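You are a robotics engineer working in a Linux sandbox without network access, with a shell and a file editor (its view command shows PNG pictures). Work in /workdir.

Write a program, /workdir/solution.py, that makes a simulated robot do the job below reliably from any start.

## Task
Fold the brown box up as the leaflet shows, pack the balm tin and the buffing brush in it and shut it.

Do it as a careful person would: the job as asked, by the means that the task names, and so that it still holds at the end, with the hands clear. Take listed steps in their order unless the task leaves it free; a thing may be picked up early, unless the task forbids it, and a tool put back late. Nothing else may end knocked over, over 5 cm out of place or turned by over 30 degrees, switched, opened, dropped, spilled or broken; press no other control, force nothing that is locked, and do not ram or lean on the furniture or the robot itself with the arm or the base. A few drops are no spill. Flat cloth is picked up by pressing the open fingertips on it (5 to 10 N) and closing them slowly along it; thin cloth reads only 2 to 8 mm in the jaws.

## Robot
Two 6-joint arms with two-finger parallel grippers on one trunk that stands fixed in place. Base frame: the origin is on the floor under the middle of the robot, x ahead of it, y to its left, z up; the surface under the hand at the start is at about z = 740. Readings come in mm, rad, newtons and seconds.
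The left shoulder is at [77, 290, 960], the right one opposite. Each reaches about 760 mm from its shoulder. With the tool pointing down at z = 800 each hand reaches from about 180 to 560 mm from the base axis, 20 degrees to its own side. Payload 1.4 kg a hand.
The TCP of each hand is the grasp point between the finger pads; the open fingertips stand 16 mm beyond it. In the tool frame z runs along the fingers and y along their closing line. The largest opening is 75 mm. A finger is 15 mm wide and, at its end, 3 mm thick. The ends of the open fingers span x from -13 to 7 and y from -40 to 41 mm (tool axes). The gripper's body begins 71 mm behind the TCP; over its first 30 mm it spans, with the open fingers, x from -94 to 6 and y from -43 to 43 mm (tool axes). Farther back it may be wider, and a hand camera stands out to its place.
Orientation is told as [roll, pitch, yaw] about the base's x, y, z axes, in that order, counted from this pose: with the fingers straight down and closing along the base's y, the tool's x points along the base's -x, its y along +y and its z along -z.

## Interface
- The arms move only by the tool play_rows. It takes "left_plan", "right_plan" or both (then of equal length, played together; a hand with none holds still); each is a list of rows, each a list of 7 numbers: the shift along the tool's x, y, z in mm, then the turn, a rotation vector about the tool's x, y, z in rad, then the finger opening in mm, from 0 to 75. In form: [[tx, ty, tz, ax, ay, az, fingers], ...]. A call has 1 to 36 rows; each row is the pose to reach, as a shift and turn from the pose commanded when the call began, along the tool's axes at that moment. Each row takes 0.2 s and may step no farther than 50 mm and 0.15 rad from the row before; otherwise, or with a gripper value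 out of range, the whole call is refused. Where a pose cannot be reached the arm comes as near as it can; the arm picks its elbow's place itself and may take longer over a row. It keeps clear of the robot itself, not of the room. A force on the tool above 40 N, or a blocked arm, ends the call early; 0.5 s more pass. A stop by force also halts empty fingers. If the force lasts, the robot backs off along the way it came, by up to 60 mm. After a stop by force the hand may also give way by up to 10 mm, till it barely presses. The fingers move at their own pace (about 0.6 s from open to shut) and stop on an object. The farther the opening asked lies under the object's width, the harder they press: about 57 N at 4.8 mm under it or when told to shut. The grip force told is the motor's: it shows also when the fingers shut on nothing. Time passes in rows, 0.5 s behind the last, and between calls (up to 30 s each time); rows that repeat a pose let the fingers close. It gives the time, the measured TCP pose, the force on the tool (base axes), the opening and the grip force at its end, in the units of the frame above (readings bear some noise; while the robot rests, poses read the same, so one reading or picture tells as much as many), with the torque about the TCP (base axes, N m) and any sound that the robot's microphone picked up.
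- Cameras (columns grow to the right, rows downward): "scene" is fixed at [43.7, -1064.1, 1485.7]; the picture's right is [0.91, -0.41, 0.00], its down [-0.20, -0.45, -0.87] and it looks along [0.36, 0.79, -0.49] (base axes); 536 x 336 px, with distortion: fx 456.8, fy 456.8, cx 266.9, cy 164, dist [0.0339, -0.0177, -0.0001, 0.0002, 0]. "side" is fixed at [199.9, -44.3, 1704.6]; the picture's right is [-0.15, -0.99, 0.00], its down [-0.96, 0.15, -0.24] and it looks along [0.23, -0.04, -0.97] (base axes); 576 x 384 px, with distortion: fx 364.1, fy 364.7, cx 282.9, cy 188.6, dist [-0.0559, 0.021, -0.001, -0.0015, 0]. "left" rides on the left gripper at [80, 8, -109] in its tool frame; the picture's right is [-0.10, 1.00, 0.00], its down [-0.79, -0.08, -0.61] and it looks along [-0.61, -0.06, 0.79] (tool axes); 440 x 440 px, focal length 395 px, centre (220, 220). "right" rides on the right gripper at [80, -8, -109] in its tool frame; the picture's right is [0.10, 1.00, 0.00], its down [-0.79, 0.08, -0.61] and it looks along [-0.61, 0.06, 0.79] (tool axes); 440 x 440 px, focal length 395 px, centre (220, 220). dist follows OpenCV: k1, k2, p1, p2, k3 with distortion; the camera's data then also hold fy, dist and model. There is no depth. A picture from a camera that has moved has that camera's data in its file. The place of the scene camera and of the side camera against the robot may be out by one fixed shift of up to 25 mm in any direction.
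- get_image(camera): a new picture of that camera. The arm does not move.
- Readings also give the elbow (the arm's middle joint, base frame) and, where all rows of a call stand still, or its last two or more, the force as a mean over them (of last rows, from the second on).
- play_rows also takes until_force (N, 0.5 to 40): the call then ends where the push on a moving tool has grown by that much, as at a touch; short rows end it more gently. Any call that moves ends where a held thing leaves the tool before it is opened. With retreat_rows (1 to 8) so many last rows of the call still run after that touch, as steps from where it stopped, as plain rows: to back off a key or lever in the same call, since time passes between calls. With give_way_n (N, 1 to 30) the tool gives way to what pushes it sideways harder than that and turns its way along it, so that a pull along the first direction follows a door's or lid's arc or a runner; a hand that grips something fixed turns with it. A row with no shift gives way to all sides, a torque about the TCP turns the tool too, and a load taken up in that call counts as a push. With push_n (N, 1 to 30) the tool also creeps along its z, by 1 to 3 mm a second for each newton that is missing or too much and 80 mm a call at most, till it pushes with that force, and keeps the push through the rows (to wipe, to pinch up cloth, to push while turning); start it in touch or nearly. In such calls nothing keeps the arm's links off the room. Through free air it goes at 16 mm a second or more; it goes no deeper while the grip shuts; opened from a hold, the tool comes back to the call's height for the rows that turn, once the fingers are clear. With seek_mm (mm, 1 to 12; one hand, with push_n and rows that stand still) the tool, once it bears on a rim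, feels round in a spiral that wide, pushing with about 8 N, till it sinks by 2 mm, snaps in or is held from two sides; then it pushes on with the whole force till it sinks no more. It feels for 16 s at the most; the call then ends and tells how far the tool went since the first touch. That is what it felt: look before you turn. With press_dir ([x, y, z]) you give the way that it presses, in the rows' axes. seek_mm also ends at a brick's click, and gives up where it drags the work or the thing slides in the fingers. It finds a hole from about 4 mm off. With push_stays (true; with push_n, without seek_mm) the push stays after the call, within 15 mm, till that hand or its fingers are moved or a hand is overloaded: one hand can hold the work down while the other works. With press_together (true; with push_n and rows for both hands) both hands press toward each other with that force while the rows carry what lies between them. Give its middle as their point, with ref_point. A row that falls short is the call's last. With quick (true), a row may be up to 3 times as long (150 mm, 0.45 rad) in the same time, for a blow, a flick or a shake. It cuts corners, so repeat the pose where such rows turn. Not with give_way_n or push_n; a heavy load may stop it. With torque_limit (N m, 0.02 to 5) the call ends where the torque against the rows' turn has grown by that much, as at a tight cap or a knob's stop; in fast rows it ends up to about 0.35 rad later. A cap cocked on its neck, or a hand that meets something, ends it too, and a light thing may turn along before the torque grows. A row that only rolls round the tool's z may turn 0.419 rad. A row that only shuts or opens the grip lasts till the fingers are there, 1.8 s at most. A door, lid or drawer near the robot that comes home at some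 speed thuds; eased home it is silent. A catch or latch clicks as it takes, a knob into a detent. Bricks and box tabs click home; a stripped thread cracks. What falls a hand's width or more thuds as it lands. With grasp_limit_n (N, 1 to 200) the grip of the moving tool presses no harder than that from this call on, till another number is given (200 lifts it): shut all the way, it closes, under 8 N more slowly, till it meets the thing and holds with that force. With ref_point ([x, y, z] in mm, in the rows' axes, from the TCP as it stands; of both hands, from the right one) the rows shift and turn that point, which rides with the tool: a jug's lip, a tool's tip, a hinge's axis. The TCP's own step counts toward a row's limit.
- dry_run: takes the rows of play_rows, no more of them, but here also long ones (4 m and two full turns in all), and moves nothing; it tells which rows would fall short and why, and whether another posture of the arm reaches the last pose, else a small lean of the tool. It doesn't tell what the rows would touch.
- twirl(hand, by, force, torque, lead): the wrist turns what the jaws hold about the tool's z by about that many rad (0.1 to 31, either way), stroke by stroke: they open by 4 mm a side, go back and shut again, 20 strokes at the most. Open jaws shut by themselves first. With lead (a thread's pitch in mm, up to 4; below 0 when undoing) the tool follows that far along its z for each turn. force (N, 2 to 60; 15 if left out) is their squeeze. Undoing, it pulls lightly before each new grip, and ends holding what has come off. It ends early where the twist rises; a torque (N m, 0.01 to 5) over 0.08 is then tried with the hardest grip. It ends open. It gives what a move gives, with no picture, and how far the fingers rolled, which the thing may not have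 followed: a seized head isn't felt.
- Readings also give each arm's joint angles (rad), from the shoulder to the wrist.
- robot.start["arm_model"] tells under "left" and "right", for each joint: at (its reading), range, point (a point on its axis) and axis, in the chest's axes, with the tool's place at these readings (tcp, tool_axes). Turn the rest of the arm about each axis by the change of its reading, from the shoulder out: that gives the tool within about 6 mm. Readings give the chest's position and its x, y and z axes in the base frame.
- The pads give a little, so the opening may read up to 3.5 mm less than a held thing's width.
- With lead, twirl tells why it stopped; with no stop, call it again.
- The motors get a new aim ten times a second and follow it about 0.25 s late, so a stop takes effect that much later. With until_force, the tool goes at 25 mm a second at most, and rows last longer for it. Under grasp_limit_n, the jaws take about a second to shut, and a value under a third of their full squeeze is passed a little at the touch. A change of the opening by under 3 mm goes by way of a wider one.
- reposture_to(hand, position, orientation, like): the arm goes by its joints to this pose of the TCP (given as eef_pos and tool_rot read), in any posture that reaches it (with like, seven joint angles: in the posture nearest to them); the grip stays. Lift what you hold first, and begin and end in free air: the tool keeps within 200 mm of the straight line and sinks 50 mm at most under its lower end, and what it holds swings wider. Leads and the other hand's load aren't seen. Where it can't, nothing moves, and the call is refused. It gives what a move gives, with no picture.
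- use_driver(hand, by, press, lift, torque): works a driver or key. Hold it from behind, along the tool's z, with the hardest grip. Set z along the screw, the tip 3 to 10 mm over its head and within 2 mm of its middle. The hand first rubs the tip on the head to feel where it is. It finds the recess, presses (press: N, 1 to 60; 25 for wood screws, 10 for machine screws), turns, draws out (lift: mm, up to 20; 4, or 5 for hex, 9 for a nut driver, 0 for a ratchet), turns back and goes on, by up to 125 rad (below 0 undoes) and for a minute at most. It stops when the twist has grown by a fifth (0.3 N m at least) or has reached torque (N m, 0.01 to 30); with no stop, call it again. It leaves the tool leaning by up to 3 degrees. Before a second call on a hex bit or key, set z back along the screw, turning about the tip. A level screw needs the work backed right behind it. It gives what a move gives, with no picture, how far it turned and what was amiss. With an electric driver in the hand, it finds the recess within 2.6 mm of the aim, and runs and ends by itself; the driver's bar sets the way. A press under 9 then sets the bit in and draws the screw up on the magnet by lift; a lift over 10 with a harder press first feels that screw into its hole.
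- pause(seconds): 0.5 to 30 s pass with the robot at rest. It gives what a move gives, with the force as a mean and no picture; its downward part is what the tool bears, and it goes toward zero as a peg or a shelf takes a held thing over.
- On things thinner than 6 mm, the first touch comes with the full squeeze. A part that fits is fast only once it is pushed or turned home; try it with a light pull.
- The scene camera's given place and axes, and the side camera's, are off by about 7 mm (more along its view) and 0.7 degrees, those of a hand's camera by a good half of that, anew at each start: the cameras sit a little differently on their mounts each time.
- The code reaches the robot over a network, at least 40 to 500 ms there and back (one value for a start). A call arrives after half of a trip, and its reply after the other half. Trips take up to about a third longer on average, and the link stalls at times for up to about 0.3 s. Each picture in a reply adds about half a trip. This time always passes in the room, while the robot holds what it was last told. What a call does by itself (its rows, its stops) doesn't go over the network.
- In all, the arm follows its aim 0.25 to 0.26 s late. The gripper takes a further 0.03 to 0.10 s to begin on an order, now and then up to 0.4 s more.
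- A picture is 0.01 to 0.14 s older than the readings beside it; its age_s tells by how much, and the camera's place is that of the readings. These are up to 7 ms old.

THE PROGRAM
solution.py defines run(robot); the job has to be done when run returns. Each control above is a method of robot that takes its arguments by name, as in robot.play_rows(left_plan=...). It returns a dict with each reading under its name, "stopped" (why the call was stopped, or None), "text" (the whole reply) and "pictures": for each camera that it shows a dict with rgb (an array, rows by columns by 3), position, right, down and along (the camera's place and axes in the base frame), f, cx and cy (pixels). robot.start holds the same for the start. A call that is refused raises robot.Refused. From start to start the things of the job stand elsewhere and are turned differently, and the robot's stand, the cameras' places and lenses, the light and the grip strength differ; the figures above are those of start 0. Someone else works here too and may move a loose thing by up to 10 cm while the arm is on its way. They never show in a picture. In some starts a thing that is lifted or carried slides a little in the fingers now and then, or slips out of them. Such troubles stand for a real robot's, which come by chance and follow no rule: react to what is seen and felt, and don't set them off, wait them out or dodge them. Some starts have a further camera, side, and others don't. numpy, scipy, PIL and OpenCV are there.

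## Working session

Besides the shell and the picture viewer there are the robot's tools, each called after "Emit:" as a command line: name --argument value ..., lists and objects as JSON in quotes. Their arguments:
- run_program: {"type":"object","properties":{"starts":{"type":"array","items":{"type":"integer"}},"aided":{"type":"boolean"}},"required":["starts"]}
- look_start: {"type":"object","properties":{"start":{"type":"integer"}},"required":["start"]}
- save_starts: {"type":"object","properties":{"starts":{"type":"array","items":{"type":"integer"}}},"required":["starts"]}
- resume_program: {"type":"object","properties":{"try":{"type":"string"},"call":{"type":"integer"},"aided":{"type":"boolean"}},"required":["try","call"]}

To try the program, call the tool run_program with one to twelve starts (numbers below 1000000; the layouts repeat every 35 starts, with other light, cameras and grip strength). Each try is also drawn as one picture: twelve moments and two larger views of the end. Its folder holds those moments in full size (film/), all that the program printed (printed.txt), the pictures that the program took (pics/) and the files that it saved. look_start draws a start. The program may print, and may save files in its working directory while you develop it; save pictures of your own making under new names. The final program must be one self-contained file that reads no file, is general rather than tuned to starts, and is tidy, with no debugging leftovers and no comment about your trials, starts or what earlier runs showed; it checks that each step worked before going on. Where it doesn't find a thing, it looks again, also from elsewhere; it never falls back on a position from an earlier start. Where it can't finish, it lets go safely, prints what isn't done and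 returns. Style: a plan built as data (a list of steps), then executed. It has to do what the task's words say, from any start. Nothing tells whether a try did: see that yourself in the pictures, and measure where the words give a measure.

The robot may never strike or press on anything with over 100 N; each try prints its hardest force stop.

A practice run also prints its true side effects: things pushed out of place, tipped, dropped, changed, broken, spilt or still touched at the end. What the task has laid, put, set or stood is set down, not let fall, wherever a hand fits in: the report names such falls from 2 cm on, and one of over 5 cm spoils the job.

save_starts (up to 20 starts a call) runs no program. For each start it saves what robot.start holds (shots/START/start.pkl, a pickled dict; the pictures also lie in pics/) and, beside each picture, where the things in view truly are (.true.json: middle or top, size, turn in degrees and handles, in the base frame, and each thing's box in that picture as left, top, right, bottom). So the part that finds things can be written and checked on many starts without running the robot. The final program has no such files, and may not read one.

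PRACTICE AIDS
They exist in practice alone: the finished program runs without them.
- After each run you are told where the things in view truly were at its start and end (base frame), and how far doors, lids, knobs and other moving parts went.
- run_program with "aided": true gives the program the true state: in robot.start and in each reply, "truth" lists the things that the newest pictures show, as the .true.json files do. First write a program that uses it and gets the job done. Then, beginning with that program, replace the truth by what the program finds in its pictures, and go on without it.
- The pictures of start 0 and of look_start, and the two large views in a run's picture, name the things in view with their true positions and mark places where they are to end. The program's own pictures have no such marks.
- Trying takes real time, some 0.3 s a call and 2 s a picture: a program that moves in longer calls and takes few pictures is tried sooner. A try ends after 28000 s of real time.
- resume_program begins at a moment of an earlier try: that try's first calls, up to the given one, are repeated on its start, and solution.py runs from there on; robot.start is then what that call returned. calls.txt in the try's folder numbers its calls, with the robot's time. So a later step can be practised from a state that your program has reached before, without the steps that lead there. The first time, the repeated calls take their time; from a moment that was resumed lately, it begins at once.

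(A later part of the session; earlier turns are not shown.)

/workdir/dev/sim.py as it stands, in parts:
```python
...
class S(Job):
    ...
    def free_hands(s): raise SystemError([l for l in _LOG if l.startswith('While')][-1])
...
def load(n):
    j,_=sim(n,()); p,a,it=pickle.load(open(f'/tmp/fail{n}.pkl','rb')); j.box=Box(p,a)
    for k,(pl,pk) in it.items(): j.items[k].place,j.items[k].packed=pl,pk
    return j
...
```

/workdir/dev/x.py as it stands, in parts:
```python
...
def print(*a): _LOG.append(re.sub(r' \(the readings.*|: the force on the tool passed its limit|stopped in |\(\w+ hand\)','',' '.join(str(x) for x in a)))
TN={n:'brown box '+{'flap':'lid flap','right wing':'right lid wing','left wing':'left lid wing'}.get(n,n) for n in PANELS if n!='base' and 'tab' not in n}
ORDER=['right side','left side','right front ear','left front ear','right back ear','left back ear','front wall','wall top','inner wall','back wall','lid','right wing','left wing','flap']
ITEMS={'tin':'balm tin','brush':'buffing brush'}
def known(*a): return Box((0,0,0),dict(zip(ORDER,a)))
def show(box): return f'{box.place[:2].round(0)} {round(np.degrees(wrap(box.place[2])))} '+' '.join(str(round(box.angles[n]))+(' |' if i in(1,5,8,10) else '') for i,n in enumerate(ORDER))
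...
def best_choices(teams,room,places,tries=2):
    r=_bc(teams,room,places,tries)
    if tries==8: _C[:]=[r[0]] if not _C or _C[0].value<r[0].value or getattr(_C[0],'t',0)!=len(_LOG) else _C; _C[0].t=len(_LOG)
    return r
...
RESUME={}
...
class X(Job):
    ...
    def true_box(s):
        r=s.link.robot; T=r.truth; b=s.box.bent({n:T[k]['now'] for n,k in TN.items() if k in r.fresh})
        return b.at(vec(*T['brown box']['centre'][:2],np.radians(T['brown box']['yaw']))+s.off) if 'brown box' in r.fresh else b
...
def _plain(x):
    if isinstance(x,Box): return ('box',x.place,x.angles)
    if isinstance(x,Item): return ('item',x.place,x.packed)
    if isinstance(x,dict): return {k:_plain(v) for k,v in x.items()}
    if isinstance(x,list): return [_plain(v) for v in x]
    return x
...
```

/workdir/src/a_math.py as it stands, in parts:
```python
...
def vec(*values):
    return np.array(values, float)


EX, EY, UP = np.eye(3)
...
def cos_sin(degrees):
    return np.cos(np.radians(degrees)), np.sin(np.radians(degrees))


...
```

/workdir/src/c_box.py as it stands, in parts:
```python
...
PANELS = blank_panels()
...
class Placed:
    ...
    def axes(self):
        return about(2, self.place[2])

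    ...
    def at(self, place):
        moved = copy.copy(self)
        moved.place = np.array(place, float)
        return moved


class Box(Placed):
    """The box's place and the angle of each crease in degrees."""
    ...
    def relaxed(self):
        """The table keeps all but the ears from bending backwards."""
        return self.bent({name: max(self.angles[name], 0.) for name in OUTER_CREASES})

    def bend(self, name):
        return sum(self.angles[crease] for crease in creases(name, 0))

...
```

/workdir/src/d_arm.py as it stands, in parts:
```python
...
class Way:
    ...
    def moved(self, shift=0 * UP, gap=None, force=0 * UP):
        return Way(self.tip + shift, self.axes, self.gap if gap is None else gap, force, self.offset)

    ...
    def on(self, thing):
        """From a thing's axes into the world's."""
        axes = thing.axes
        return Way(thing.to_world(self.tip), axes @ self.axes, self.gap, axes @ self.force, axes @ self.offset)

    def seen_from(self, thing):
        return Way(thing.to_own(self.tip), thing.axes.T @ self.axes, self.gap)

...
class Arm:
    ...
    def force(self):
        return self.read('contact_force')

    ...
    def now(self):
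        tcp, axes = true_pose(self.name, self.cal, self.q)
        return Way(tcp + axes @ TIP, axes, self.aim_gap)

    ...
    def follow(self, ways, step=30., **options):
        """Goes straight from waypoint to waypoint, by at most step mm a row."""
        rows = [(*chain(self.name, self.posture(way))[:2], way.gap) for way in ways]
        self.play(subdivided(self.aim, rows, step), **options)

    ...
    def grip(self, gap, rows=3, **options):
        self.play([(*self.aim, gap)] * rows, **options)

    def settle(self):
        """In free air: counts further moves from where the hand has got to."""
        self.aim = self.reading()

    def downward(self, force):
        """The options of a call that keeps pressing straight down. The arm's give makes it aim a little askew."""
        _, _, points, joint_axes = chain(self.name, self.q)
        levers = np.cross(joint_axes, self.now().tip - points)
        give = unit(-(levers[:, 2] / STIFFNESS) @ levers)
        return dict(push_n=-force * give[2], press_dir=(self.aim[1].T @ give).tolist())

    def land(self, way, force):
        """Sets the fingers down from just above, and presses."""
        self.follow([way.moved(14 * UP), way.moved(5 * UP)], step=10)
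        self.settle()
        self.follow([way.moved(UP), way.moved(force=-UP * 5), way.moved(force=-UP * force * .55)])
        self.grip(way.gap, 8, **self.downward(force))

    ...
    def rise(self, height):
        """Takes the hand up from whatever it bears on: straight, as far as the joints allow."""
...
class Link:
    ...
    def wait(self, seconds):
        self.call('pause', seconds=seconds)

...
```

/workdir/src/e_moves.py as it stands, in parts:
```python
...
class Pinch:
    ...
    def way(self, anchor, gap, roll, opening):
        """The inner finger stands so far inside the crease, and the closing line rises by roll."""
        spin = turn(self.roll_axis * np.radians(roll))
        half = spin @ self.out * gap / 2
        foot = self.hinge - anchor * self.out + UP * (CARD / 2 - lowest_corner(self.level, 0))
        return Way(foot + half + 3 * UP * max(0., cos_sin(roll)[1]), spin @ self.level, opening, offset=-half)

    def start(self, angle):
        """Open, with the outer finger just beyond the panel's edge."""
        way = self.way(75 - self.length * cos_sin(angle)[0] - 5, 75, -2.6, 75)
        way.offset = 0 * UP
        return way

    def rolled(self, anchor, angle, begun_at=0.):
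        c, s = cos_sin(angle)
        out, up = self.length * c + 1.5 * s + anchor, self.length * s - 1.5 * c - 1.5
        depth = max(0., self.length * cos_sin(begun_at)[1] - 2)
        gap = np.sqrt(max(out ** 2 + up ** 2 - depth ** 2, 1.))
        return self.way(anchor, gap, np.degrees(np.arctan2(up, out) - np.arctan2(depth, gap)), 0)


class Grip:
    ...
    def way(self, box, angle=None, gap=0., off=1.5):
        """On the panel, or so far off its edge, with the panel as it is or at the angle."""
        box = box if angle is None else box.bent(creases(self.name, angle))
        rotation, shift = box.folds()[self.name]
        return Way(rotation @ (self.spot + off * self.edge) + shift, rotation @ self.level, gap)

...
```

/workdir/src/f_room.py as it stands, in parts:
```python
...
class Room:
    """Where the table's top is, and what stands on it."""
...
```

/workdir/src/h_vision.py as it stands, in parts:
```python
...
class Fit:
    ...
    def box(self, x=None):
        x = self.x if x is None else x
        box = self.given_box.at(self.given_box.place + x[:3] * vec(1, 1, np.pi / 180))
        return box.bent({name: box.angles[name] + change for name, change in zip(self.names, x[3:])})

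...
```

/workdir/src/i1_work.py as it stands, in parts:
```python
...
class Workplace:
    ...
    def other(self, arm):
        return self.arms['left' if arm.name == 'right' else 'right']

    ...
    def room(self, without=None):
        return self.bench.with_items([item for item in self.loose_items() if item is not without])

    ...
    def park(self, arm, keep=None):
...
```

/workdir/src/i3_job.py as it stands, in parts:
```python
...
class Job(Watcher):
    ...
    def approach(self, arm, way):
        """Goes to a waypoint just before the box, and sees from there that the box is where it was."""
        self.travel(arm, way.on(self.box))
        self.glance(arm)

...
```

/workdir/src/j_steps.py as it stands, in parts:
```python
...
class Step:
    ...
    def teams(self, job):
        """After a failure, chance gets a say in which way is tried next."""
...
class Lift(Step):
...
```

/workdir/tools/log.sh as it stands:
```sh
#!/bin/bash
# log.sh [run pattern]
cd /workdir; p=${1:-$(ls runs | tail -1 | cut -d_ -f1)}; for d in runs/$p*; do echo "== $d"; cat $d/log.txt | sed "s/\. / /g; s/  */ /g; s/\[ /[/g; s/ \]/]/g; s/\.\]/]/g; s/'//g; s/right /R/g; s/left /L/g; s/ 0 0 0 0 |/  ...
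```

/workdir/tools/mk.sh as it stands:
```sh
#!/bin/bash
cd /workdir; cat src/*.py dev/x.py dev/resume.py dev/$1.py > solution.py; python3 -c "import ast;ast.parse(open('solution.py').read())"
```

```bash
cd /workdir && tools/log.sh 078 | cut -c1-260 | head -90; cat dev/lifts.py
```

```text
== runs/078_start0
survey off [-0.34 3.11 0.44] calls 55;lift Rside L 0.9/0.6; #1 c70 [434 -97] -147 1 0 | 0 0 0 1 | 0 0 0 | 0 0 | 1 0 0 
lift Rside L 0.8/0.5; #3 c85 [424 -98] -147 2 0 | 0 0 0 1 | 0 0 0 | 0 0 | 1 0 0 
lift Lside L 0.9/0.5; #5 c101 [434 -92] -149 2 0 | | 
lift Lside L 1.0/0.5; #7 c116 [437 -91] -149 2 0 | 0 0 0 -1 | 0 0 0 | 0 0 | 0 0 1 
lift Rside L 0.9/0.5; #9 c131 [438 -90] -150 12 0 | | 0 0 0 | 0 0 | 0 1 0 ! rs-6
lift Rside L 0.9/0.5; #11 c147 [448 -85] -151 19 0 | | 0 0 0 | 0 0 | 0 1 0 ! rs-6
fold Rside L 1.0/0.4; glance #12 d[-4 -1]-0;W fold the Rside: the fingers missed the Rside.; #13 c159 [479 -72] -154 17 0 | 0 0 1 0 | 0 0 0 | 0 0 | 0 1 0 ! rs-5
lift Rside L 0.8/0.4; #15 c175 [480 -73] -153 29 1 | 1 0 0 1 | 0 0 0 | 0 0 | 1 0 0 
fold Rside L 0.6/0.2; #17 c190 [477 -88] -156 88 0 | -11 0 -12 0 | 
lift Lside L 0.3/-0.3; #19 c205 [481 -89] -156 88 0 | -11 1 -12 1 | 0 0 0 | 0 0 | 0 1 0 
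slide RRside to [406 -164] -146 goal [406 -164] -146 cost 614 of 1950; #21 c219 [410 -162] -146 88 0 | -11 1 -12 1 | 
lift Lside R 1.0/1.0; #23 c235 [415 -157] -147 88 0 | -11 1 -13 1 | 
lift Lside R 0.9/0.9; #25 c250 [418 -154] -147 88 2 | -11 1 -12 1 | 
lift Lside R 0.8/0.8; #27 c265 [421 -148] -147 88 6 | -11 1 -12 1 | 
lift Lside R 0.7/0.7; glance #28 d[2 2]-0; #29 c281 [429 -143] -148 88 6 | -11 0 -12 1 | 
Trouble(it did not manage to lift the Lside off the table) [(run, 2482), (main, 2489), (complete, 2003)] [];end t 600.1 cpu 47;
== runs/078_start12
survey off [-1.05 1.63 0.07] calls 55;lift Rside R 1.0/0.8; #1 c70 [527 -145] 126 2 0 | | 
lift Rside R 1.0/0.8; #3 c85 [522 -139] 126 3 0 | -1 0 0 0 | 1 0 0 | 
lift Rside R 1.0/0.8; #5 c100 [515 -134] 127 3 0 | -1 1 0 0 | 1 0 0 | 
lift Rside R 1.0/0.8; #7 c115 [512 -133] 128 17 0 | 0 1 | 0 1 | 0 0 0 
fold Rside R 1.0/0.7; #9 c130 [515 -117] 130 87 1 | -12 1 -12 1 | 1 0 0 | 0 1 | 0 0 1 
lift Lside R 1.0/0.6; #11 c145 [517 -122] 129 87 6 | -12 1 -13 1 | 1 0 0 | 0 0 | 0 0 1 
lift Lside R 1.0/0.6; #13 c161 [524 -130] 128 87 6 | -12 2 -12 1 | 1 0 0 | 0 0 | 1 0 1 
lift Lside R 1.0/0.6; #15 c176 [516 -128] 127 87 16 | -12 2 -12 0 | 1 0 0 | 0 0 | 1 1 1 
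lift Lside R 1.0/0.6; #17 c192 [514 -125] 128 87 24 | -12 1 -12 0 | 1 0 0 | 0 0 | 1 0 1 
slide RRside to [439 -150] 98 goal [439 -150] 98 cost 724 of 1664; #19 c205 [450 -151] 101 86 24 | -13 1 -12 0 | 1 0 0 | 0 0 | 0 0 1 
fold Lside R 1.0/0.8; #21 c220 [456 -152] 99 86 87 | -13 -10 -12 -11 | 1 0 0 | 0 0 | 0 0 1 
slide RLside to [381 -277] -1 goal [381 -277] -1 cost 826 of 1752; #23 c233 [395 -272] 0 86 85 | -12 -11 -12 -11 | 0 0 0 | 0 0 | 0 0 1 
fold Lfront ear R 1.0/1.0; glance #24 d[-2 -3]-0; #25 c255 [396 -273] 0 86 85 | -12 91 -12 -12 | 0 0 0 | 0 0 | 0 0 1 
fold Rfront ear R 1.0/1.0; #27 c277 [397 -273] -1 86 85 | 86 91 -11 -11 | 0 0 0 | 0 0 | 0 0 1 
fold Lback ear R 1.0/0.9; #29 c299 [398 -273] 0 86 85 | 86 91 -11 96 | 0 0 0 | 0 0 | 0 0 1 ! brush [100 5]
fold Rback ear R 0.3/0.2; #31 c321 [398 -274] 0 86 84 | 86 91 89 96 | 0 0 0 | 0 0 | 1 0 0 ! brush [100 5]
lift inner wall R 1.0/1.0;W lift the inner wall off the table: an item has moved.; #33 c329 [399 -276] 0 86 84 | 86 91 89 96 | 1 0 1 | 0 0 | 1 0 0 !d[0 -3]-0
lift inner wall R 1.0/0.9; glance #34 d[-2 -4]-0; #35 c344 [398 -283] 0 86 84 | 86 91 89 96 | 0 0 2 | 0 0 | 1 0 0 
lift inner wall R 1.0/1.0; glance #36 d[0 -3]-0; #37 c360 [400 -278] 1 88 84 | 86 91 89 96 | 1 2 3 | 1 0 | 1 0 0 
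lift inner wall R 1.0/1.0; #39 c375 [400 -274] 0 88 84 | 86 91 89 96 | 1 0 9 | 0 0 | 1 0 0 !d[0 -3]+0 wt-10 iw+10
lift inner wall R 1.0/1.0; #41 c390 [400 -265] 0 88 84 | 86 91 89 96 | 1 2 8 | 0 0 | 1 0 0 ! wt-10 iw+9
lift inner wall R 1.0/1.0; glance #42 d[0 -3]-0; #43 c406 [402 -259] 0 88 84 | 85 91 89 96 | 1 3 9 | ! wt-10 iw+10
lift inner wall R 1.0/1.0; glance #44 d[-2 -2]+0; #45 c422 [401 -250] 0 89 84 | 85 91 89 96 | 1 1 9 | ! wt-11 iw+10
Trouble(it did not manage to lift the inner wall off the table) [(run, 2482), (main, 2489), (complete, 2003)] [];end t 921.6 cpu 83;
== runs/078_start15
survey off [-0.88 -2.98 -0.6] calls 56;lift Lside R 0.6/0.2; #1 c72 [507 -196] -4 0 0 | | 
lift Lside R 0.7/0.3; #3 c87 [497 -200] -4 0 0 | | 
lift Lside R 0.4/0.2; #5 c102 [491 -204] -4 0 4 | | 
W lift the Lside off the table: there is no place on the table from which to lift the Rside off the table.; #6 c105 [490 -205] -4 0 4 | | 
W lift the Lside off the table: there is no place on the table from which to lift the Rside off the table.; #7 c108 [491 -205] -4 0 4 | | 
W lift the Lside off the table: there is no place on the table from which to lift the Rside off the table.; #8 c111 [490 -205] -4 0 4 | | 0 0 0 | 0 0 | 0 1 0 
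W lift the Lside off the table: there is no place on the table from which to lift the Rside off the table.; #9 c114 [490 -204] -4 0 4 | | ! brush [4 5]
W lift the Lside off the table: there is no place on the table from which to lift the Rside off the table.; #10 c117 [491 -205] -4 0 4 | | 0 0 0 | 0 0 | 0 1 0 
lift Lside R 0.2/-0.1; #12 c132 [486 -205] -5 0 7 | | 0 0 0 | 0 0 | 0 1 0 
W lift the Lside off the table: there is no place on the table from which to lift the Rside off the table.; #13 c135 [486 -204] -5 0 8 | | 
W lift the Lside off the table: there is no place on the table from which to lift the Rside off the table.; #14 c138 [486 -205] -5 0 7 | | 
W lift the Lside off the table: there is no place on the table from which to lift the Rside off the table.; #15 c141 [485 -204] -5 0 7 | 0 0 0 1 | 
W lift the Rside off the table: there is no place on the table from which to lift the Rside off the table.; #16 c144 [486 -204] -5 0 7 | 0 0 0 1 | 
W lift the Rside off the table: there is no place on the table from which to lift the Rside off the table.; #17 c147 [486 -206] -5 0 7 | | 
W lift the Lside off the table: there is no place on the table from which to lift the Rside off the table.; #18 c150 [486 -204] -5 0 7 | | 
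W lift the Lside off the table: there is no place on the table from which to lift the Rside off the table.; #19 c153 [486 -205] -5 0 7 | 0 0 0 1 | 0 0 0 | 0 0 | 0 1 0 
W lift the Lside off the table: there is no place on the table from which to lift the Rside off the table.; #20 c156 [486 -204] -5 0 8 | | 0 0 0 | 0 0 | 0 1 0 
Trouble(it did not manage to lift the Rside off the table) [(run, 2482), (main, 2489), (complete, 2003)] [];end t 337.5 cpu 60;
== runs/078_start3
survey off [-0.64 -0.11 -0.17] calls 55;lift Rside R 1.0/1.0; #1 c70 [425 -88] 145 0 0 | | 
lift Rside R 1.0/1.0;W lift the Rside off the table: the Rarm stopped (row 3 at 40 N; #3 c85 [425 -89] 145 0 0 | | 
lift Rside R 1.0/1.0; #5 c100 [420 -85] 145 1 | 0 0 0 | 0 0 | 0 1 0 
lift Rside R 1.0/1.0; #7 c115 [417 -84] 146 0 0 | | 
lift Rside R 1.0/1.0; #9 c130 [411 -80] 146 0 0 | | 1 0 0 | 
lift Rside R 1.0/1.0; #11 c145 [403 -76] 147 0 0 | | 0 0 0 | 0 0 | 0 0 1 
lift Rside R 1.0/1.0; #13 c160 [398 -74] 148 0 0 | | 0 0 0 | 0 0 | 0 0 1 
Trouble(it did not manage to lift the Rside off the table) [(run, 2482), (main, 2489), (complete, 2003)] [];end t 396.5 cpu 30;
== runs/078_start5
survey off [-1.35 -2.4 0.3] calls 55;lift Rside R 0.6/0.6; #1 c70 [415 -129] -150 0 0 | | 
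lift Rside R 0.6/0.6; #3 c85 [411 -129] -149 0 0 | -1 0 0 0 | 
lift Rside R 0.7/0.7; #5 c100 [408 -129] -150 0 0 | -1 0 0 0 | 
lift Rside R 0.7/0.7; #7 c115 [404 -128] -149 0 0 | -1 0 0 0 | 
lift Rside R 0.8/0.8; #9 c130 [400 -125] -149 0 0 | | 
lift Rside R 0.8/0.8; #11 c145 [394 -124] -149 0 0 | 0 1 | 0 0 | 1 0 0 
lift Lside R 0.8/0.8; #13 c160 [400 -119] -150 0 0 | | 0 0 0 | 0 0 | 1 0 0 
lift Rside R 0.7/0.7; #15 c175 [398 -118] -150 0 0 | | 
Trouble(it did not manage to lift the Rside off the table) [(run, 2482), (main, 2489), (complete, 2003)] [];end t 366.5 cpu 33;
== runs/078_start7
survey off [-0.67 -2.37 0.09] calls 56;lift Lside R 0.9/0.7; #1 c72 [483 -300] 154 0 0 | 1 0 0 0 | 
lift Rside R 1.0/0.6; #3 c87 [479 -299] 154 0 0 | 0 0 1 0 | 
lift Rside R 1.0/0.6; #5 c102 [476 -298] 154 0 0 | 0 0 2 0 | 0 0 0 | 0 0 | 1 0 0 
lift Rside R 1.0/0.6; #7 c117 [476 -299] 155 2 0 | 0 0 1 0 | 0 0 0 | 0 0 | 1 0 0 
lift Rside R 1.0/0.6; #9 c132 [472 -297] 155 5 0 | 0 0 1 0 | 0 0 0 | 0 0 | 1 0 0 
lift Lside R 0.9/0.7; #11 c148 [481 -300] 155 5 1 | 0 0 1 0 | 0 0 0 | 0 0 | 1 0 0 
lift Rside R 1.0/0.6; #13 c163 [483 -304] 155 9 1 | 0 1 1 0 | 0 0 0 | 0 0 | 1 0 0 
lift Rside R 1.0/0.6; #15 c178 [486 -304] 155 12 1 | 0 0 1 0 | 0 0 0 | 0 0 | 1 0 0 
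lift Rside R 1.0/0.6;W lift the Rside off the table: the Rarm stopped (row 1 at 40 N; #17 c190 [487 -307] 155 12 1 | 0 1 1 0 | 0 0 0 | 0 0 | 1 1 0 !d[-1 3]-0
import sys; A=sys.argv[1:]; exec(open('/workdir/dev/tape.py').read().split("if __name__")[0])
for t in A:
    S=rows(t); T=S['tape']
    for i,e in enumerate(T):
        if e['a'].get('grasp_limit_n',200)<100 and 'push_n' in e['a'] and T[i-1]['a'].get('grasp_limit_n',200)>100:
            title=[l for l in S['log'][:e['log']] if l.startswith('lift')][-1]; name=[n for n in PANELS if n in title][0]; P=PANELS[name]; h=e['hand']; o=f'{t[-2:]} {e["n"]} {title[5:12]}{h[0]}'
            tip,R=T[i-1][h][:2]; o+=f' p{np.degrees(np.arcsin(R[:,2]@P.along)):.0f} dz{np.degrees(np.arccos(-(T[i-1][h][1]@e["a"]["press_dir"])[2])):.0f}'
            for x in T[i-1:i+5]:
                if x['who'][0] in('rise','swing'): break
                tip,R,F,g,q=x[h]; y=R[:,1]*np.sign(R[:,1]@P.outward); a=x['B'].bend(name)
                o+=f' | a{a:.0f}' if g>70 and x['n']>e['n'] else f' | r{np.degrees(np.arcsin(y[2])):.1f} g{g:.0f} in{-(tip-y*g/2-P.hinge)@P.outward:.0f} F{F@P.outward:.0f},{F[2]:.0f} a{a:.0f}' if x['k']!='pause' else f' a{a:.0f}'
            print(o)
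```

```bash
cd /workdir && python3 dev/tape.py 078_start3 58 69 rs; python3 dev/tape.py 078_start12 58 69 rs; python3 dev/tape.py 078_start12 103 114 rs; python3 dev/lifts.py 077_start0 077_start3 077_start5 077_start12 | cut -c1-200
```

```text
59 R land 105,1,8 F-1,0,2 g75 lag2,1,2 a0   
60 R land 105,0,0 F0,1,10 g75 lag0,-2,3 a0   
61 R grip 105,0,0 F0,-2,12 g75 lag0,-1,3 a0   
62 R grip 102,1,0 F1,2,12 g66 lag0,-2,3 a0 box3,0,0   
63 R grip 104,4,-3 F-1,-4,26 g65 lag3,1,0 a0   
64 R run 86,-1,6 F1,3,9 g18 lag6,0,-5 a0 box5,0,1   
65 R wait 83,0,3 F1,1,4 g0  a0   
66 R grip 90,1,8 F2,0,5 g20 lag11,2,-4 a0   
67 R rise 85,0,37 F0,-1,-3 g20 lag-5,-2,-11 a0   
59 R land 99,19,8 F0,1,2 g75 lag-2,-1,0 a0   
60 R land 100,22,1 F-1,-1,13 g75 lag-1,-4,4 a0   
61 R grip 100,22,1 F-3,-2,13 g75 lag-1,-4,4 a0   
62 R grip 102,21,0 F-1,0,11 g65 lag0,-4,4 a0   
63 R grip 102,23,-2 F0,-1,25 g65 lag1,-2,2 a0   
64 R run 80,22,5 F1,3,7 g7 lag1,-1,-6 a1 box6,0,0   
65 R wait 80,24,3 F-1,1,4 g0  a1   
66 R grip 86,24,8 F1,1,7 g20 lag8,1,-3 a1   
67 R rise 82,26,37 F-1,0,-2 g20 lag-4,4,-11 a1   
104 R land 101,13,9 F-1,2,2 g75 lag-1,-6,1 a5   
105 R land 103,19,1 F-2,0,12 g75 lag1,-5,4 a5   
106 R grip 103,19,0 F-1,2,12 g75 lag1,-5,4 a5   
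107 R grip 101,20,0 F1,4,11 g65 lag1,-5,3 a5 box2,0,0   
108 R grip 102,22,-2 F-1,0,25 g65 lag2,-3,1 a5   
109 R run 95,20,12 F1,0,12 g38 lag10,-2,1 a18 box-2,0,0   
110 R wait 86,22,4 F-1,-2,5 g0  a18 box3,1,0   
111 R grip 92,22,9 F-1,1,4 g20 lag10,1,-2 a18   
112 R rise 88,26,35 F0,0,-3 g20 lag-5,5,-14 a18   
t0 62 right sl p-25 dz43 | r-2.6 g74 in27 F-3,26 a0 | r-2.4 g55 in13 F1,25 a0 | r38.3 g0 in-4 F-1,3 a14 | r40.8 g25 in-2 F1,6 a14
t0 75 right sl p-40 dz39 | r-1.7 g75 in26 F-1,28 a14 | r-2.1 g56 in16 F2,26 a14 | r30.0 g39 in1 F3,18 a44 a44 | a22
t0 89 left sil p39 dz36 | r-2.2 g75 in31 F-1,27 a0 | r-2.4 g64 in27 F0,24 a0 | r31.8 g21 in20 F-1,14 a6 a6 | a6
t0 103 left sil p40 dz36 | r-2.3 g75 in28 F-4,26 a6 | r-2.6 g58 in21 F1,21 a6 | r33.2 g0 in7 F-2,13 a6 a6 | a6
t0 117 left sil p39 dz38 | r-2.8 g74 in28 F-6,28 a6 | r-2.8 g53 in16 F0,25 a7 | r34.8 g10 in15 F-2,13 a10 a10 | a10
t0 131 left sil p40 dz36 | r-2.3 g75 in31 F-3,25 a10 | r-2.4 g64 in26 F0,23 a10 | r27.5 g21 in18 F-2,14 a11 a11 | a11
t0 145 left sil p40 dz37 | r-2.3 g74 in27 F-5,28 a11 | r-2.6 g56 in19 F-1,25 a11 | r33.5 g9 in12 F-2,13 a11 a11 | a11
t3 62 right sr p-1 dz28 | r-2.0 g75 in22 F0,24 a0 | r-2.1 g66 in24 F2,24 a0 | r31.3 g36 in20 F-7,26 a14 a14 | a14
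t3 76 right sr p-1 dz29 | r-2.4 g74 in26 F-4,21 a14 | r-2.4 g58 in18 F4,22 a14 | r27.5 g43 in3 F-1,24 a47 a44 | a22
t3 90 left sir p0 dz27 | r-2.5 g75 in26 F4,23 a0 | r-2.7 g65 in24 F1,23 a0 | r33.5 g32 in14 F-3,18 a15 a15 | a15
t3 104 left sir p-0 dz28 | r-2.4 g74 in29 F3,22 a15 | r-2.6 g67 in27 F-0,23 a15 | r24.7 g49 in14 F1,19 a50 a40 | a24
t3 240 inner wr p-0 dz28 | r-2.6 g75 in32 F2,25 a0 | r-2.7 g71 in30 F1,24 a0 | r35.6 g26 in22 F-4,17 a3 a3 | a3
t3 254 inner wr p0 dz29 | r-2.4 g75 in31 F2,24 a3 | r-2.4 g72 in30 F2,23 a3 | r32.7 g48 in12 F0,14 a26 a11 | a11
t3 268 inner wr p1 dz27 | r-2.4 g75 in32 F1,24 a11 | r-2.5 g70 in30 F1,24 a11 | r32.1 g43 in7 F2,15 a45 a45 | a13
t3 282 inner wr p2 dz25 | r-2.5 g74 in33 F-3,25 a2 | r-0.8 g3 in-14 F2,23 a3 | r-1.1 g28 in6 F-1,6 a3
t3 294 inner wr p-12 dz50 | r-2.3 g74 in31 F1,24 a10 | r-2.2 g66 in28 F2,24 a10 | r36.0 g41 in7 F3,17 a50 a50 | a16
t5 62 right sl p-26 dz45 | r-2.0 g75 in26 F0,24 a0 | r-2.0 g68 in26 F1,25 a0 | r32.4 g35 in11 F0,17 a22 a22 | a22
t5 76 left sil p39 dz36 | r-2.0 g74 in28 F-3,27 a0 | r-2.2 g60 in20 F2,25 a0 | r34.9 g1 in19 F-3,12 a6 a6 | a6
t5 90 left sil p26 dz41 | r-2.6 g75 in27 F-3,26 a6 | r-2.3 g58 in19 F2,22 a6 | r38.4 g38 in5 F4,15 a46 a47 | a22
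t5 265 inner wr p1 dz12 | r-2.2 g74 in27 F-0,25 a0 | r-2.3 g67 in27 F1,24 a0 | r40.0 g39 in15 F-5,20 a11 a11 | a11
t5 279 inner wr p1 dz10 | r-2.6 g74 in30 F-4,25 a10 | r-2.4 g69 in30 F0,24 a11 | r33.0 g52 in18 F1,16 a58 a48 | a18
12 62 right sr p12 dz41 | r-2.3 g75 in28 F-3,24 a0 | r-2.2 g61 in20 F2,24 a0 | r35.6 g23 in10 F-2,18 a17 a17 | a17
12 76 left sir p-25 dz41 | r-2.2 g74 in27 F-1,24 a0 | r-2.2 g61 in21 F2,23 a0 | r34.2 g18 in19 F-6,18 a7 a7 | a7
12 90 left sir p-25 dz41 | r-2.0 g75 in27 F-1,23 a7 | r-2.2 g60 in20 F-0,23 a7 | r34.1 g38 in3 F1,17 a43 a43 | a20
12 244 inner wr p0 dz20 | r-2.1 g75 in28 F-0,24 a0 | r-2.2 g70 in27 F1,23 a0 | r37.5 g32 in17 F-5,20 a8 a8 | a8
12 258 inner wr p1 dz19 | r-2.3 g75 in28 F-4,25 a8 | r-2.4 g67 in24 F1,24 a8 | r34.8 g43 in4 F2,18 a46 a46 | a12
12 272 inner wr p1 dz17 | r-2.0 g75 in27 F-2,25 a12 | r-2.1 g70 in28 F1,24 a12 | r33.3 g46 in9 F0,18 a53 a50 | a15
12 286 inner wr p1 dz15 | r-2.2 g75 in28 F0,24 a15 | r-2.3 g68 in26 F2,24 a15 | r31.7 g46 in9 F3,17 a54 a50 | a20
12 325 right wr p1 dz26 | r-2.5 g75 in38 F2,25 a0 | r-2.5 g67 in35 F0,25 a0 | r24.0 g34 in34 F-6,21 a11 a11 | a11
12 339 right wr p-12 dz33 | r-3.2 g74 in41 F-2,25 a9 | r-2.5 g65 in33 F4,24 a10 | r22.2 g44 in16 F1,13 a42 a28 | a22
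12 365 left wir p-0 dz9 | r-2.3 g74 in35 F-3,24 a1 | r-2.7 g64 in32 F2,24 a0 | r26.6 g35 in28 F-5,24 a16 a16 | a16
12 419 flap R r p1 dz24 | r-2.3 g74 in34 F3,25 a0 | r-2.3 g69 in34 F0,24 a0 | r25.9 g42 in25 F-1,17 a22 a22 | a22
```

```bash
cd /workdir && python3 dev/lifts.py 078_start0 078_start3 078_start5 078_start12 078_start7 | cut -c1-170; ls old; ls runs | wc -l
```

```text
t0 64 right sl p-27 dz44 | r-2.3 g65 in19 F-1,23 a0 | r29.4 g16 in16 F2,8 a0 a0 | r31.1 g20 in13 F-0,8 a0
t0 79 right sl p-27 dz43 | r-2.2 g65 in19 F-1,22 a0 | r30.7 g18 in16 F-0,9 a2 a2 | r32.4 g20 in15 F-1,8 a2
t0 94 left sil p27 dz41 | r-2.4 g65 in24 F0,23 a0 | r30.2 g14 in20 F-3,10 a0 a0 | r31.7 g20 in18 F-1,10 a0 | r31.5 g20 in19 F-0,-1 a0
t0 110 left sil p41 dz38 | r-2.5 g65 in23 F-3,22 a0 | r30.0 g15 in15 F1,6 a0 a0 | r31.3 g20 in13 F-0,7 a0
t0 125 right sl p-26 dz45 | r-2.2 g65 in22 F-1,22 a2 | r33.1 g44 in12 F1,10 a19 a19 | r32.9 g20 in6 F1,7 a19
t0 140 right sl p-27 dz44 | r-2.2 g65 in23 F-0,22 a19 | r25.3 g44 in9 F4,12 a49 a50 | r28.2 g63 in3 F4,15 a24 | r28.3 g64 in-0 F-0,1 a24
t0 168 right sl p-27 dz46 | r-2.1 g65 in23 F-0,25 a22 | r22.3 g49 in18 F3,14 a59 a59 | r24.6 g68 in19 F2,19 a32 | r24.6 g69 in18 F1,1 a32
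t0 199 left sil p41 dz34 | r-2.4 g66 in26 F-0,23 a0 | r31.6 g19 in13 F2,6 a0 a0 | r32.3 g20 in11 F0,7 a0
t0 228 left sir p1 dz37 | r-2.1 g65 in25 F-1,23 a-0 | r30.3 g0 in15 F-5,13 a0 a0 | r33.2 g19 in14 F-2,14 a0 | r33.2 g20 in13 F-2,0 a0
t0 244 left sir p3 dz36 | r-2.1 g64 in24 F5,23 a0 | r30.7 g20 in23 F-7,18 a3 a3 | r32.6 g20 in20 F2,2 a3
t0 259 left sir p2 dz36 | r-1.8 g65 in24 F6,23 a3 | r30.8 g30 in23 F-5,18 a6 a6 | r32.0 g20 in21 F-1,7 a6
t0 274 left sir p2 dz35 | r-1.9 g65 in25 F6,24 a6 | r28.7 g28 in21 F-6,20 a7 a7 | r29.9 g20 in19 F-3,11 a7 | r29.9 g20 in18 F-1,2 a7
t3 64 right sr p-0 dz31 | r-2.2 g65 in20 F-1,26 a0 | r29.5 g18 in14 F1,9 a0 a0 | r31.3 g20 in10 F2,5 a0
t3 79 right sr p-1 dz30 | r-2.3 g65 in20 F-4,25 a0 | r-2.5 g59 in17 F-0,5 a0 | a0 | a0
t3 94 right sr p-0 dz31 | r-2.5 g65 in20 F-2,23 a0 | r29.1 g15 in13 F2,7 a0 a0 | r31.2 g20 in9 F-1,6 a0
t3 109 right sr p0 dz31 | r-2.4 g66 in21 F-1,25 a0 | r29.1 g18 in15 F1,7 a0 a0 | r31.2 g20 in9 F0,6 a0
t3 124 right sr p-0 dz31 | r-2.2 g66 in20 F-3,25 a0 | r29.1 g18 in14 F1,9 a0 a0 | r31.4 g21 in9 F-2,6 a0
t3 139 right sr p0 dz32 | r-2.2 g65 in20 F-2,24 a0 | r30.1 g7 in11 F-2,4 a0 a0 | r32.0 g20 in10 F-1,6 a0
t3 154 right sr p-0 dz31 | r-2.2 g66 in20 F-2,23 a0 | r28.8 g4 in10 F-0,5 a0 a0 | r31.0 g20 in11 F2,8 a0
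t5 64 right sr p-1 dz57 | r-2.6 g65 in16 F-2,25 a0 | r28.1 g12 in12 F3,1 a0 a0 | r28.9 g21 in13 F1,1 a0
t5 79 right sr p-2 dz56 | r-2.8 g65 in17 F-1,24 a0 | r27.9 g8 in11 F1,1 a0 a0 | r28.8 g20 in12 F-1,2 a0
t5 94 right sr p-2 dz56 | r-2.8 g65 in17 F-2,23 a0 | r27.8 g14 in14 F4,2 a0 a0 | r29.3 g20 in10 F-5,2 a0
t5 109 right sr p-2 dz56 | r-2.7 g64 in17 F-2,24 a0 | r28.5 g12 in11 F-2,0 a0 a0 | r29.6 g20 in9 F-1,2 a0
t5 124 right sr p-1 dz57 | r-2.3 g65 in17 F-1,25 a0 | r28.1 g16 in14 F4,2 a0 a0 | r28.6 g20 in13 F3,2 a0
t5 139 right sr p-2 dz57 | r-2.6 g64 in17 F-2,24 a0 | r28.2 g17 in14 F3,2 a0 a0 | r28.9 g20 in13 F4,1 a0
t5 154 left sir p3 dz33 | r-1.7 g65 in24 F5,23 a0 | r30.0 g14 in22 F-3,13 a0 a0 | r32.4 g20 in21 F-0,8 a0
t5 169 right sr p-2 dz56 | r-2.4 g64 in17 F-3,25 a0 | r27.9 g0 in9 F3,1 a1 a1 | r28.8 g20 in15 F-2,0 a1
12 64 right sr p13 dz43 | r-2.5 g65 in21 F-0,25 a0 | r28.7 g7 in15 F1,7 a1 a1 | r30.9 g20 in14 F1,7 a1
12 79 right sr p13 dz43 | r-2.2 g66 in22 F-2,25 a1 | r30.7 g4 in14 F-2,8 a3 a3 | r32.6 g20 in16 F-2,5 a4
12 94 right sr p13 dz44 | r-2.4 g65 in21 F-2,24 a3 | r29.5 g15 in15 F1,7 a5 a5 | r31.5 g20 in13 F-0,4 a5
12 109 right sr p13 dz44 | r-2.2 g65 in22 F-1,25 a5 | r31.8 g38 in12 F1,12 a18 a18 | r32.2 g20 in7 F-1,4 a18
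12 139 left sir p-27 dz41 | r-2.2 g65 in23 F1,22 a1 | r30.7 g23 in20 F-2,10 a5 a5 | r32.2 g20 in16 F1,8 a5
12 154 left sir p-27 dz41 | r-2.1 g65 in23 F0,22 a6 | r28.6 g34 in21 F-6,16 a6 a6 | r29.9 g20 in17 F-1,10 a6 | r29.9 g20 in17 F1,1 a6
12 170 left sir p-28 dz41 | r-2.2 g64 in23 F0,23 a6 | r30.9 g45 in10 F3,12 a42 a18 | r30.3 g20 in2 F1,9 a16
12 185 left sir p-27 dz42 | r-2.2 g64 in22 F-1,24 a14 | r23.1 g50 in17 F-1,18 a50 a50 | r25.1 g70 in18 F-0,20 a26 | a26
12 338 inner wr p0 dz10 | r-2.3 g66 in23 F-0,26 a0 | r35.4 g0 in14 F2,2 a1 a1 | r37.1 g20 in16 F0,5 a1
12 353 inner wr p0 dz9 | r-2.2 g65 in22 F1,26 a1 | r30.0 g42 in10 F0,2 a5 | r36.9 g21 in3 F-1,23 a5 a5 | r38.4 g20 in-2 F2,8 a5
12 369 inner wr p1 dz10 | r-2.3 g66 in22 F0,24 a5 | r37.1 g39 in8 F2,9 a10 a10 | r35.9 g20 in4 F0,5 a10
12 384 inner wr p0 dz9 | r-2.2 g66 in25 F0,25 a10 | r34.8 g45 in7 F2,9 a12 a12 | r33.4 g20 in4 F1,3 a12
12 399 inner wr p1 dz7 | r-2.4 g66 in24 F-0,25 a11 | r32.9 g45 in7 F4,9 a44 a44 | r35.5 g62 in5 F2,13 a13 | r35.7 g62 in5 F-0,1 a13
12 415 inner wr p1 dz8 | r-2.3 g65 in22 F-1,26 a13 | r33.3 g43 in5 F3,11 a47 a47 | r35.7 g61 in4 F1,15 a12 | r36.1 g62 in3 F0,2 a12
t7 65 left sir p-17 dz31 | r-2.2 g64 in22 F3,22 a0 | r31.2 g0 in19 F-1,9 a0 a0 | r33.5 g20 in18 F-1,9 a0 | r33.0 g20 in18 F-4,6 a0
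t7 81 right sr p27 dz57 | r-2.9 g65 in20 F-1,23 a0 | r28.6 g21 in15 F5,3 a0 a0 | r29.5 g20 in10 F3,1 a0
t7 96 right sr p26 dz58 | r-3.1 g65 in19 F-1,26 a0 | r27.6 g0 in9 F2,1 a0 a0 | r28.7 g20 in13 F-3,1 a0
t7 111 right sr p26 dz58 | r-2.4 g65 in20 F-1,26 a0 | r28.0 g21 in13 F5,1 a2 a2 | r28.4 g20 in12 F-5,2 a2
t7 126 right sr p27 dz57 | r-2.8 g65 in20 F-2,25 a2 | r30.8 g32 in18 F3,5 a6 a6 | r30.8 g20 in12 F-2,3 a6
t7 141 left sir p-16 dz32 | r-2.1 g65 in22 F5,21 a0 | r30.9 g7 in19 F-3,13 a1 a1 | r33.4 g20 in18 F-1,9 a1 | r33.4 g20 in17 F-0,3 a1
t7 157 right sr p27 dz57 | r-2.4 g64 in20 F-2,26 a6 | r27.0 g23 in7 F4,2 a11 a11 | r26.9 g20 in7 F-2,1 a11
t7 172 right sr p27 dz57 | r-2.7 g64 in20 F-2,24 a11 | r26.0 g37 in4 F4,5 a15 a15 | r24.9 g20 in2 F2,2 a15
src1
x1.py
90
```

```bash
cd /workdir && ls runs/077_start0 && grep -n "def run(self, job, arm, pinch)" -A22 runs/077_start0/solution.py 2>/dev/null | head -40; grep -n "def downward" -A10 runs/077_start0/solution.py; sed -n 60,66p runs/078_start3/calls.txt | cut -c1-250
```

```text
calls.txt
film
film.png
log.txt
pics
printed.txt
solution.py
store.pkl
2041:    def run(self, job, arm, pinch):
2042-        begun_at = max(job.box.bend(self.name), 0.)
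2043-        start = pinch.start(begun_at)
2044-        job.approach(arm, start.moved(35 * UP))
2045-        arm.land(start.on(job.box), HOLD_FORCE)
2046-        arm.grip(0, 2, grasp_limit_n=13, **arm.downward(HOLD_FORCE))
2047-        c, s = cos_sin(begun_at)
2048-        anchor = arm.gap - pinch.length * c - 1.5 * s
2049-        slack = start.tip - pinch.way(anchor, arm.gap, -2.6, 0).tip
2050-        job.follow(arm, [pinch.rolled(anchor, angle, begun_at).moved(slack, force=-10 * UP - 2 * pinch.out)
2051-                         for angle in np.arange(begun_at + 2.5, pinch.top + 1, 2.5)], **arm.downward(HOLD_FORCE))
2052-        job.link.wait(SETTING_TIME)
2053-        arm.settle()
2054-        clear = arm.now().moved(10 * UP + 4 * job.box.axes @ pinch.out, 75.)
2055-        arm.follow([clear] * 2, grasp_limit_n=200)
2056-        arm.rise(35)
2057-        job.box = job.box.bent(creases(self.name, 22))
2058-
2059-
2060-class Fold(Step):
2061-    """Bends a panel well past upright, so that it springs back to about upright."""
2062-
2063-    def __init__(self, name, top, least):
581:    def downward(self, force):
582-        """The options of a call that keeps pressing straight down. The arm's give makes it aim a little askew."""
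583-        _, _, points, joint_axes = chain(self.name, self.q)
584-        levers = np.cross(joint_axes, self.now().tip - points)
585-        give = unit(-(levers[:, 2] / STIFFNESS) @ levers)
586-        return dict(push_n=-force * give[2], press_dir=(self.aim[1].T @ give).tolist())
587-
588-    def land(self, way, force):
589-        """Sets the fingers down from just above, and presses."""
590-        self.follow([way.moved(14 * UP), way.moved(5 * UP)], step=10)
591-        self.settle()
60 148.9 s play_rows
61 151.6 s play_rows
62 153.1 s play_rows
63 155.3 s play_rows
64 160.2 s play_rows
65 169.2 s pause
66 171.0 s play_rows
```

```bash
cd /workdir && cat > tools/cal.py <<'E'
"""cal.py start... -> dev/resume.py with each start's survey result (newest store), keyed by the first pose"""
import sys,pickle,zlib,base64,glob
out=[]
for n in sys.argv[1:]:
    for f in sorted(glob.glob(f'/workdir/runs/*_start{n}/store.pkl'))[::-1]:
        S=pickle.load(open(f,'rb'))
        if S.get('room') and S['start']['time']==0 and any(l.startswith('survey') for l in S['log']): break
    else: print('none',n); continue
    D={k:S[k] for k in('cal','mount','twist','off','room')}; D['tag']=n
    out.append(f'RESUME[{sum(S["start"]["left_eef_pos"])+3*sum(S["start"]["right_eef_pos"])}]={base64.b64encode(zlib.compress(pickle.dumps(D),9))!r}\n'); print(n,f)
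open('/workdir/dev/resume.py','w').write(''.join(out))
E
cat >> dev/x.py <<'E'
def quick(j):
    """stored survey; the truth stands in for the pictures"""
    r=j.link.reply; k=min(RESUME,key=lambda t:abs(t-sum(r['left_eef_pos'])-3*sum(r['right_eef_pos']))); S=pickle.loads(zlib.decompress(base64.b64decode(RESUME[k])))
    for h,a in j.arms.items(): a.cal=S['cal'][h]; a.mount=S['mount'][h]
    j.scene_twist=S['twist']; j.off=S['off']; j.bench=Room(*S['room']); j.mapped=True; j.box=Box((0,0,0)); blind(j); j.glance(None); print('survey stored',S['tag'])
def blind(j):
    def glance(arm):
        T=j.link.robot.truth; b=Box(vec(*T['brown box']['centre'][:2],np.radians(T['brown box']['yaw']))+j.off,{n:T[k]['now'] for n,k in TN.items() if k in T})
        old=j.box; j.box=b if arm is None else old.at(b.place)
        for n,k in ITEMS.items():
            if k in T: j.items[n].place=vec(*T[k]['centre'][:2],np.radians(T[k]['yaw']))+j.off
    def look(watched=()):
        j.link.wait(.5); glance(None); j.box=j.box.relaxed(); print(f' c{j.link.calls}',show(j.box),'ck%d'%j.link.clicks if j.link.clicks else '')
        j.records.append(dict(kind='look',call=j.link.calls-1,got=j.box,items=copy.deepcopy(j.items),parked=set(j.parked),after=(j.link.calls,j.link.reply['time'],copy.deepcopy(_plain(j.items)),set(j.parked),j.link.clicks)))
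    j.glance=glance; j.look=look; j.glance_at=lambda arm,item:None
E
python3 tools/cal.py 0 3 5 12 7 15; python3 - <<'E'
import pickle
S=pickle.load(open('/workdir/runs/078_start3/store.pkl','rb'))
print([ (e['n'],e['k'],len(e['box'][3])) for e in S['tape'][30:40]])
print(S['shots'][-1][3][:3])
E
cat > dev/l1.py <<'E'
def lift_try(j,st,P,split=0):
    c=best_choices(st.teams(j),j.room(),j.box.place[None],8)[0]
    if c.score<.2: return False
    arm,pinch=c.arm,c.move.how; name=st.name; j.park(j.other(arm))
    begun=max(j.box.bend(name),0.); start=pinch.start(begun); j.approach(arm,start.moved(35*UP))
    Pn=PANELS[name]; o=f'{name[:7]} {arm.name[0]} p{np.degrees(np.arcsin(pinch.level[:,2]@Pn.along)):.0f} {P}'
    def st_(l=''):
        b=j.true_box(); w=arm.now().seen_from(b); y=w.axes[:,1]*np.sign(w.axes[:,1]@Pn.outward); F=arm.force@b.axes
        return f' |{l} r{np.degrees(np.arcsin(y[2])):.0f} g{arm.gap:.1f} in{-(w.tip-y*arm.gap/2-pinch.hinge)@Pn.outward:.0f} F{F@Pn.outward:.0f},{F[2]:.0f} a{b.bend(name):.0f}'
    sq,press,stepa,top=P
    try:
        arm.land(start.on(j.box),press)
        arm.grip(0,2,grasp_limit_n=sq,**arm.downward(press)); o+=st_()
        c_,s_=cos_sin(begun); anchor=arm.gap-pinch.length*c_-1.5*s_; slack=start.tip-pinch.way(anchor,arm.gap,-2.6,0).tip
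        ways=[pinch.rolled(anchor,a,begun).moved(slack,force=-10*UP-2*pinch.out) for a in np.arange(begun+stepa,top+1,stepa)]
        n=split or 99
        for i in range(0,len(ways),n):
            j.follow(arm,ways[i:i+n],**arm.downward(press)); o+=st_()
        j.link.wait(8); o+=f' a{j.true_box().bend(name):.0f}'
        arm.settle(); arm.follow([arm.now().moved(10*UP+4*j.box.axes@pinch.out,75.)]*2,grasp_limit_n=200); arm.rise(35)
    except Trouble as t: o+=str(t); j.free_hands()
    j.glance(None); j.box=j.box.relaxed(); print(o,f'=> {j.box.bend(name):.0f}\n'); return True
def main(j,L,R):
    quick(j)
    Ps=[(13,24,2.5,45),(9,24,2.5,45),(18,30,2.5,45)]; k=int(j.off[0]*1000)%3
    for name in ['right side','left side','right wing','left wing','flap','inner wall']:
        if lift_try(j,Lift(name),Ps[k%3],3): k+=1
E
tools/mk.sh l1
```

```text
0 /workdir/runs/078_start0/store.pkl
3 /workdir/runs/078_start3/store.pkl
5 /workdir/runs/078_start5/store.pkl
12 /workdir/runs/078_start12/store.pkl
7 /workdir/runs/078_start7/store.pkl
15 /workdir/runs/078_start15/store.pkl
[(59, 'play_rows', 14), (60, 'play_rows', 14), (61, 'play_rows', 14), (62, 'play_rows', 14), (63, 'play_rows', 14), (64, 'play_rows', 14), (65, 'pause', 14), (66, 'play_rows', 14), (67, 'play_rows', 14), (68, 'play_rows', 14)]
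[{'name': 'brown box', 'centre': [398.0, -73.0, 741.0], 'size': [183.0, 143.0, 3.0], 'yaw': 147.0, 'tilt': 0, 'foot_top_z': [740.0, 743.0]}, {'name': 'balm tin', 'centre': [441.0, 127.0, 752.0], 'size': [53.0, 53.0, 25.0], 'yaw': -106.0, 'tilt': 0, 'foot_top_z': [740.0, 765.0]}, {'name': 'brown box inside', 'top': [398.0, -75.0, 743.0], 'size': [156.0, 106.0], 'yaw': 147.0}]
```

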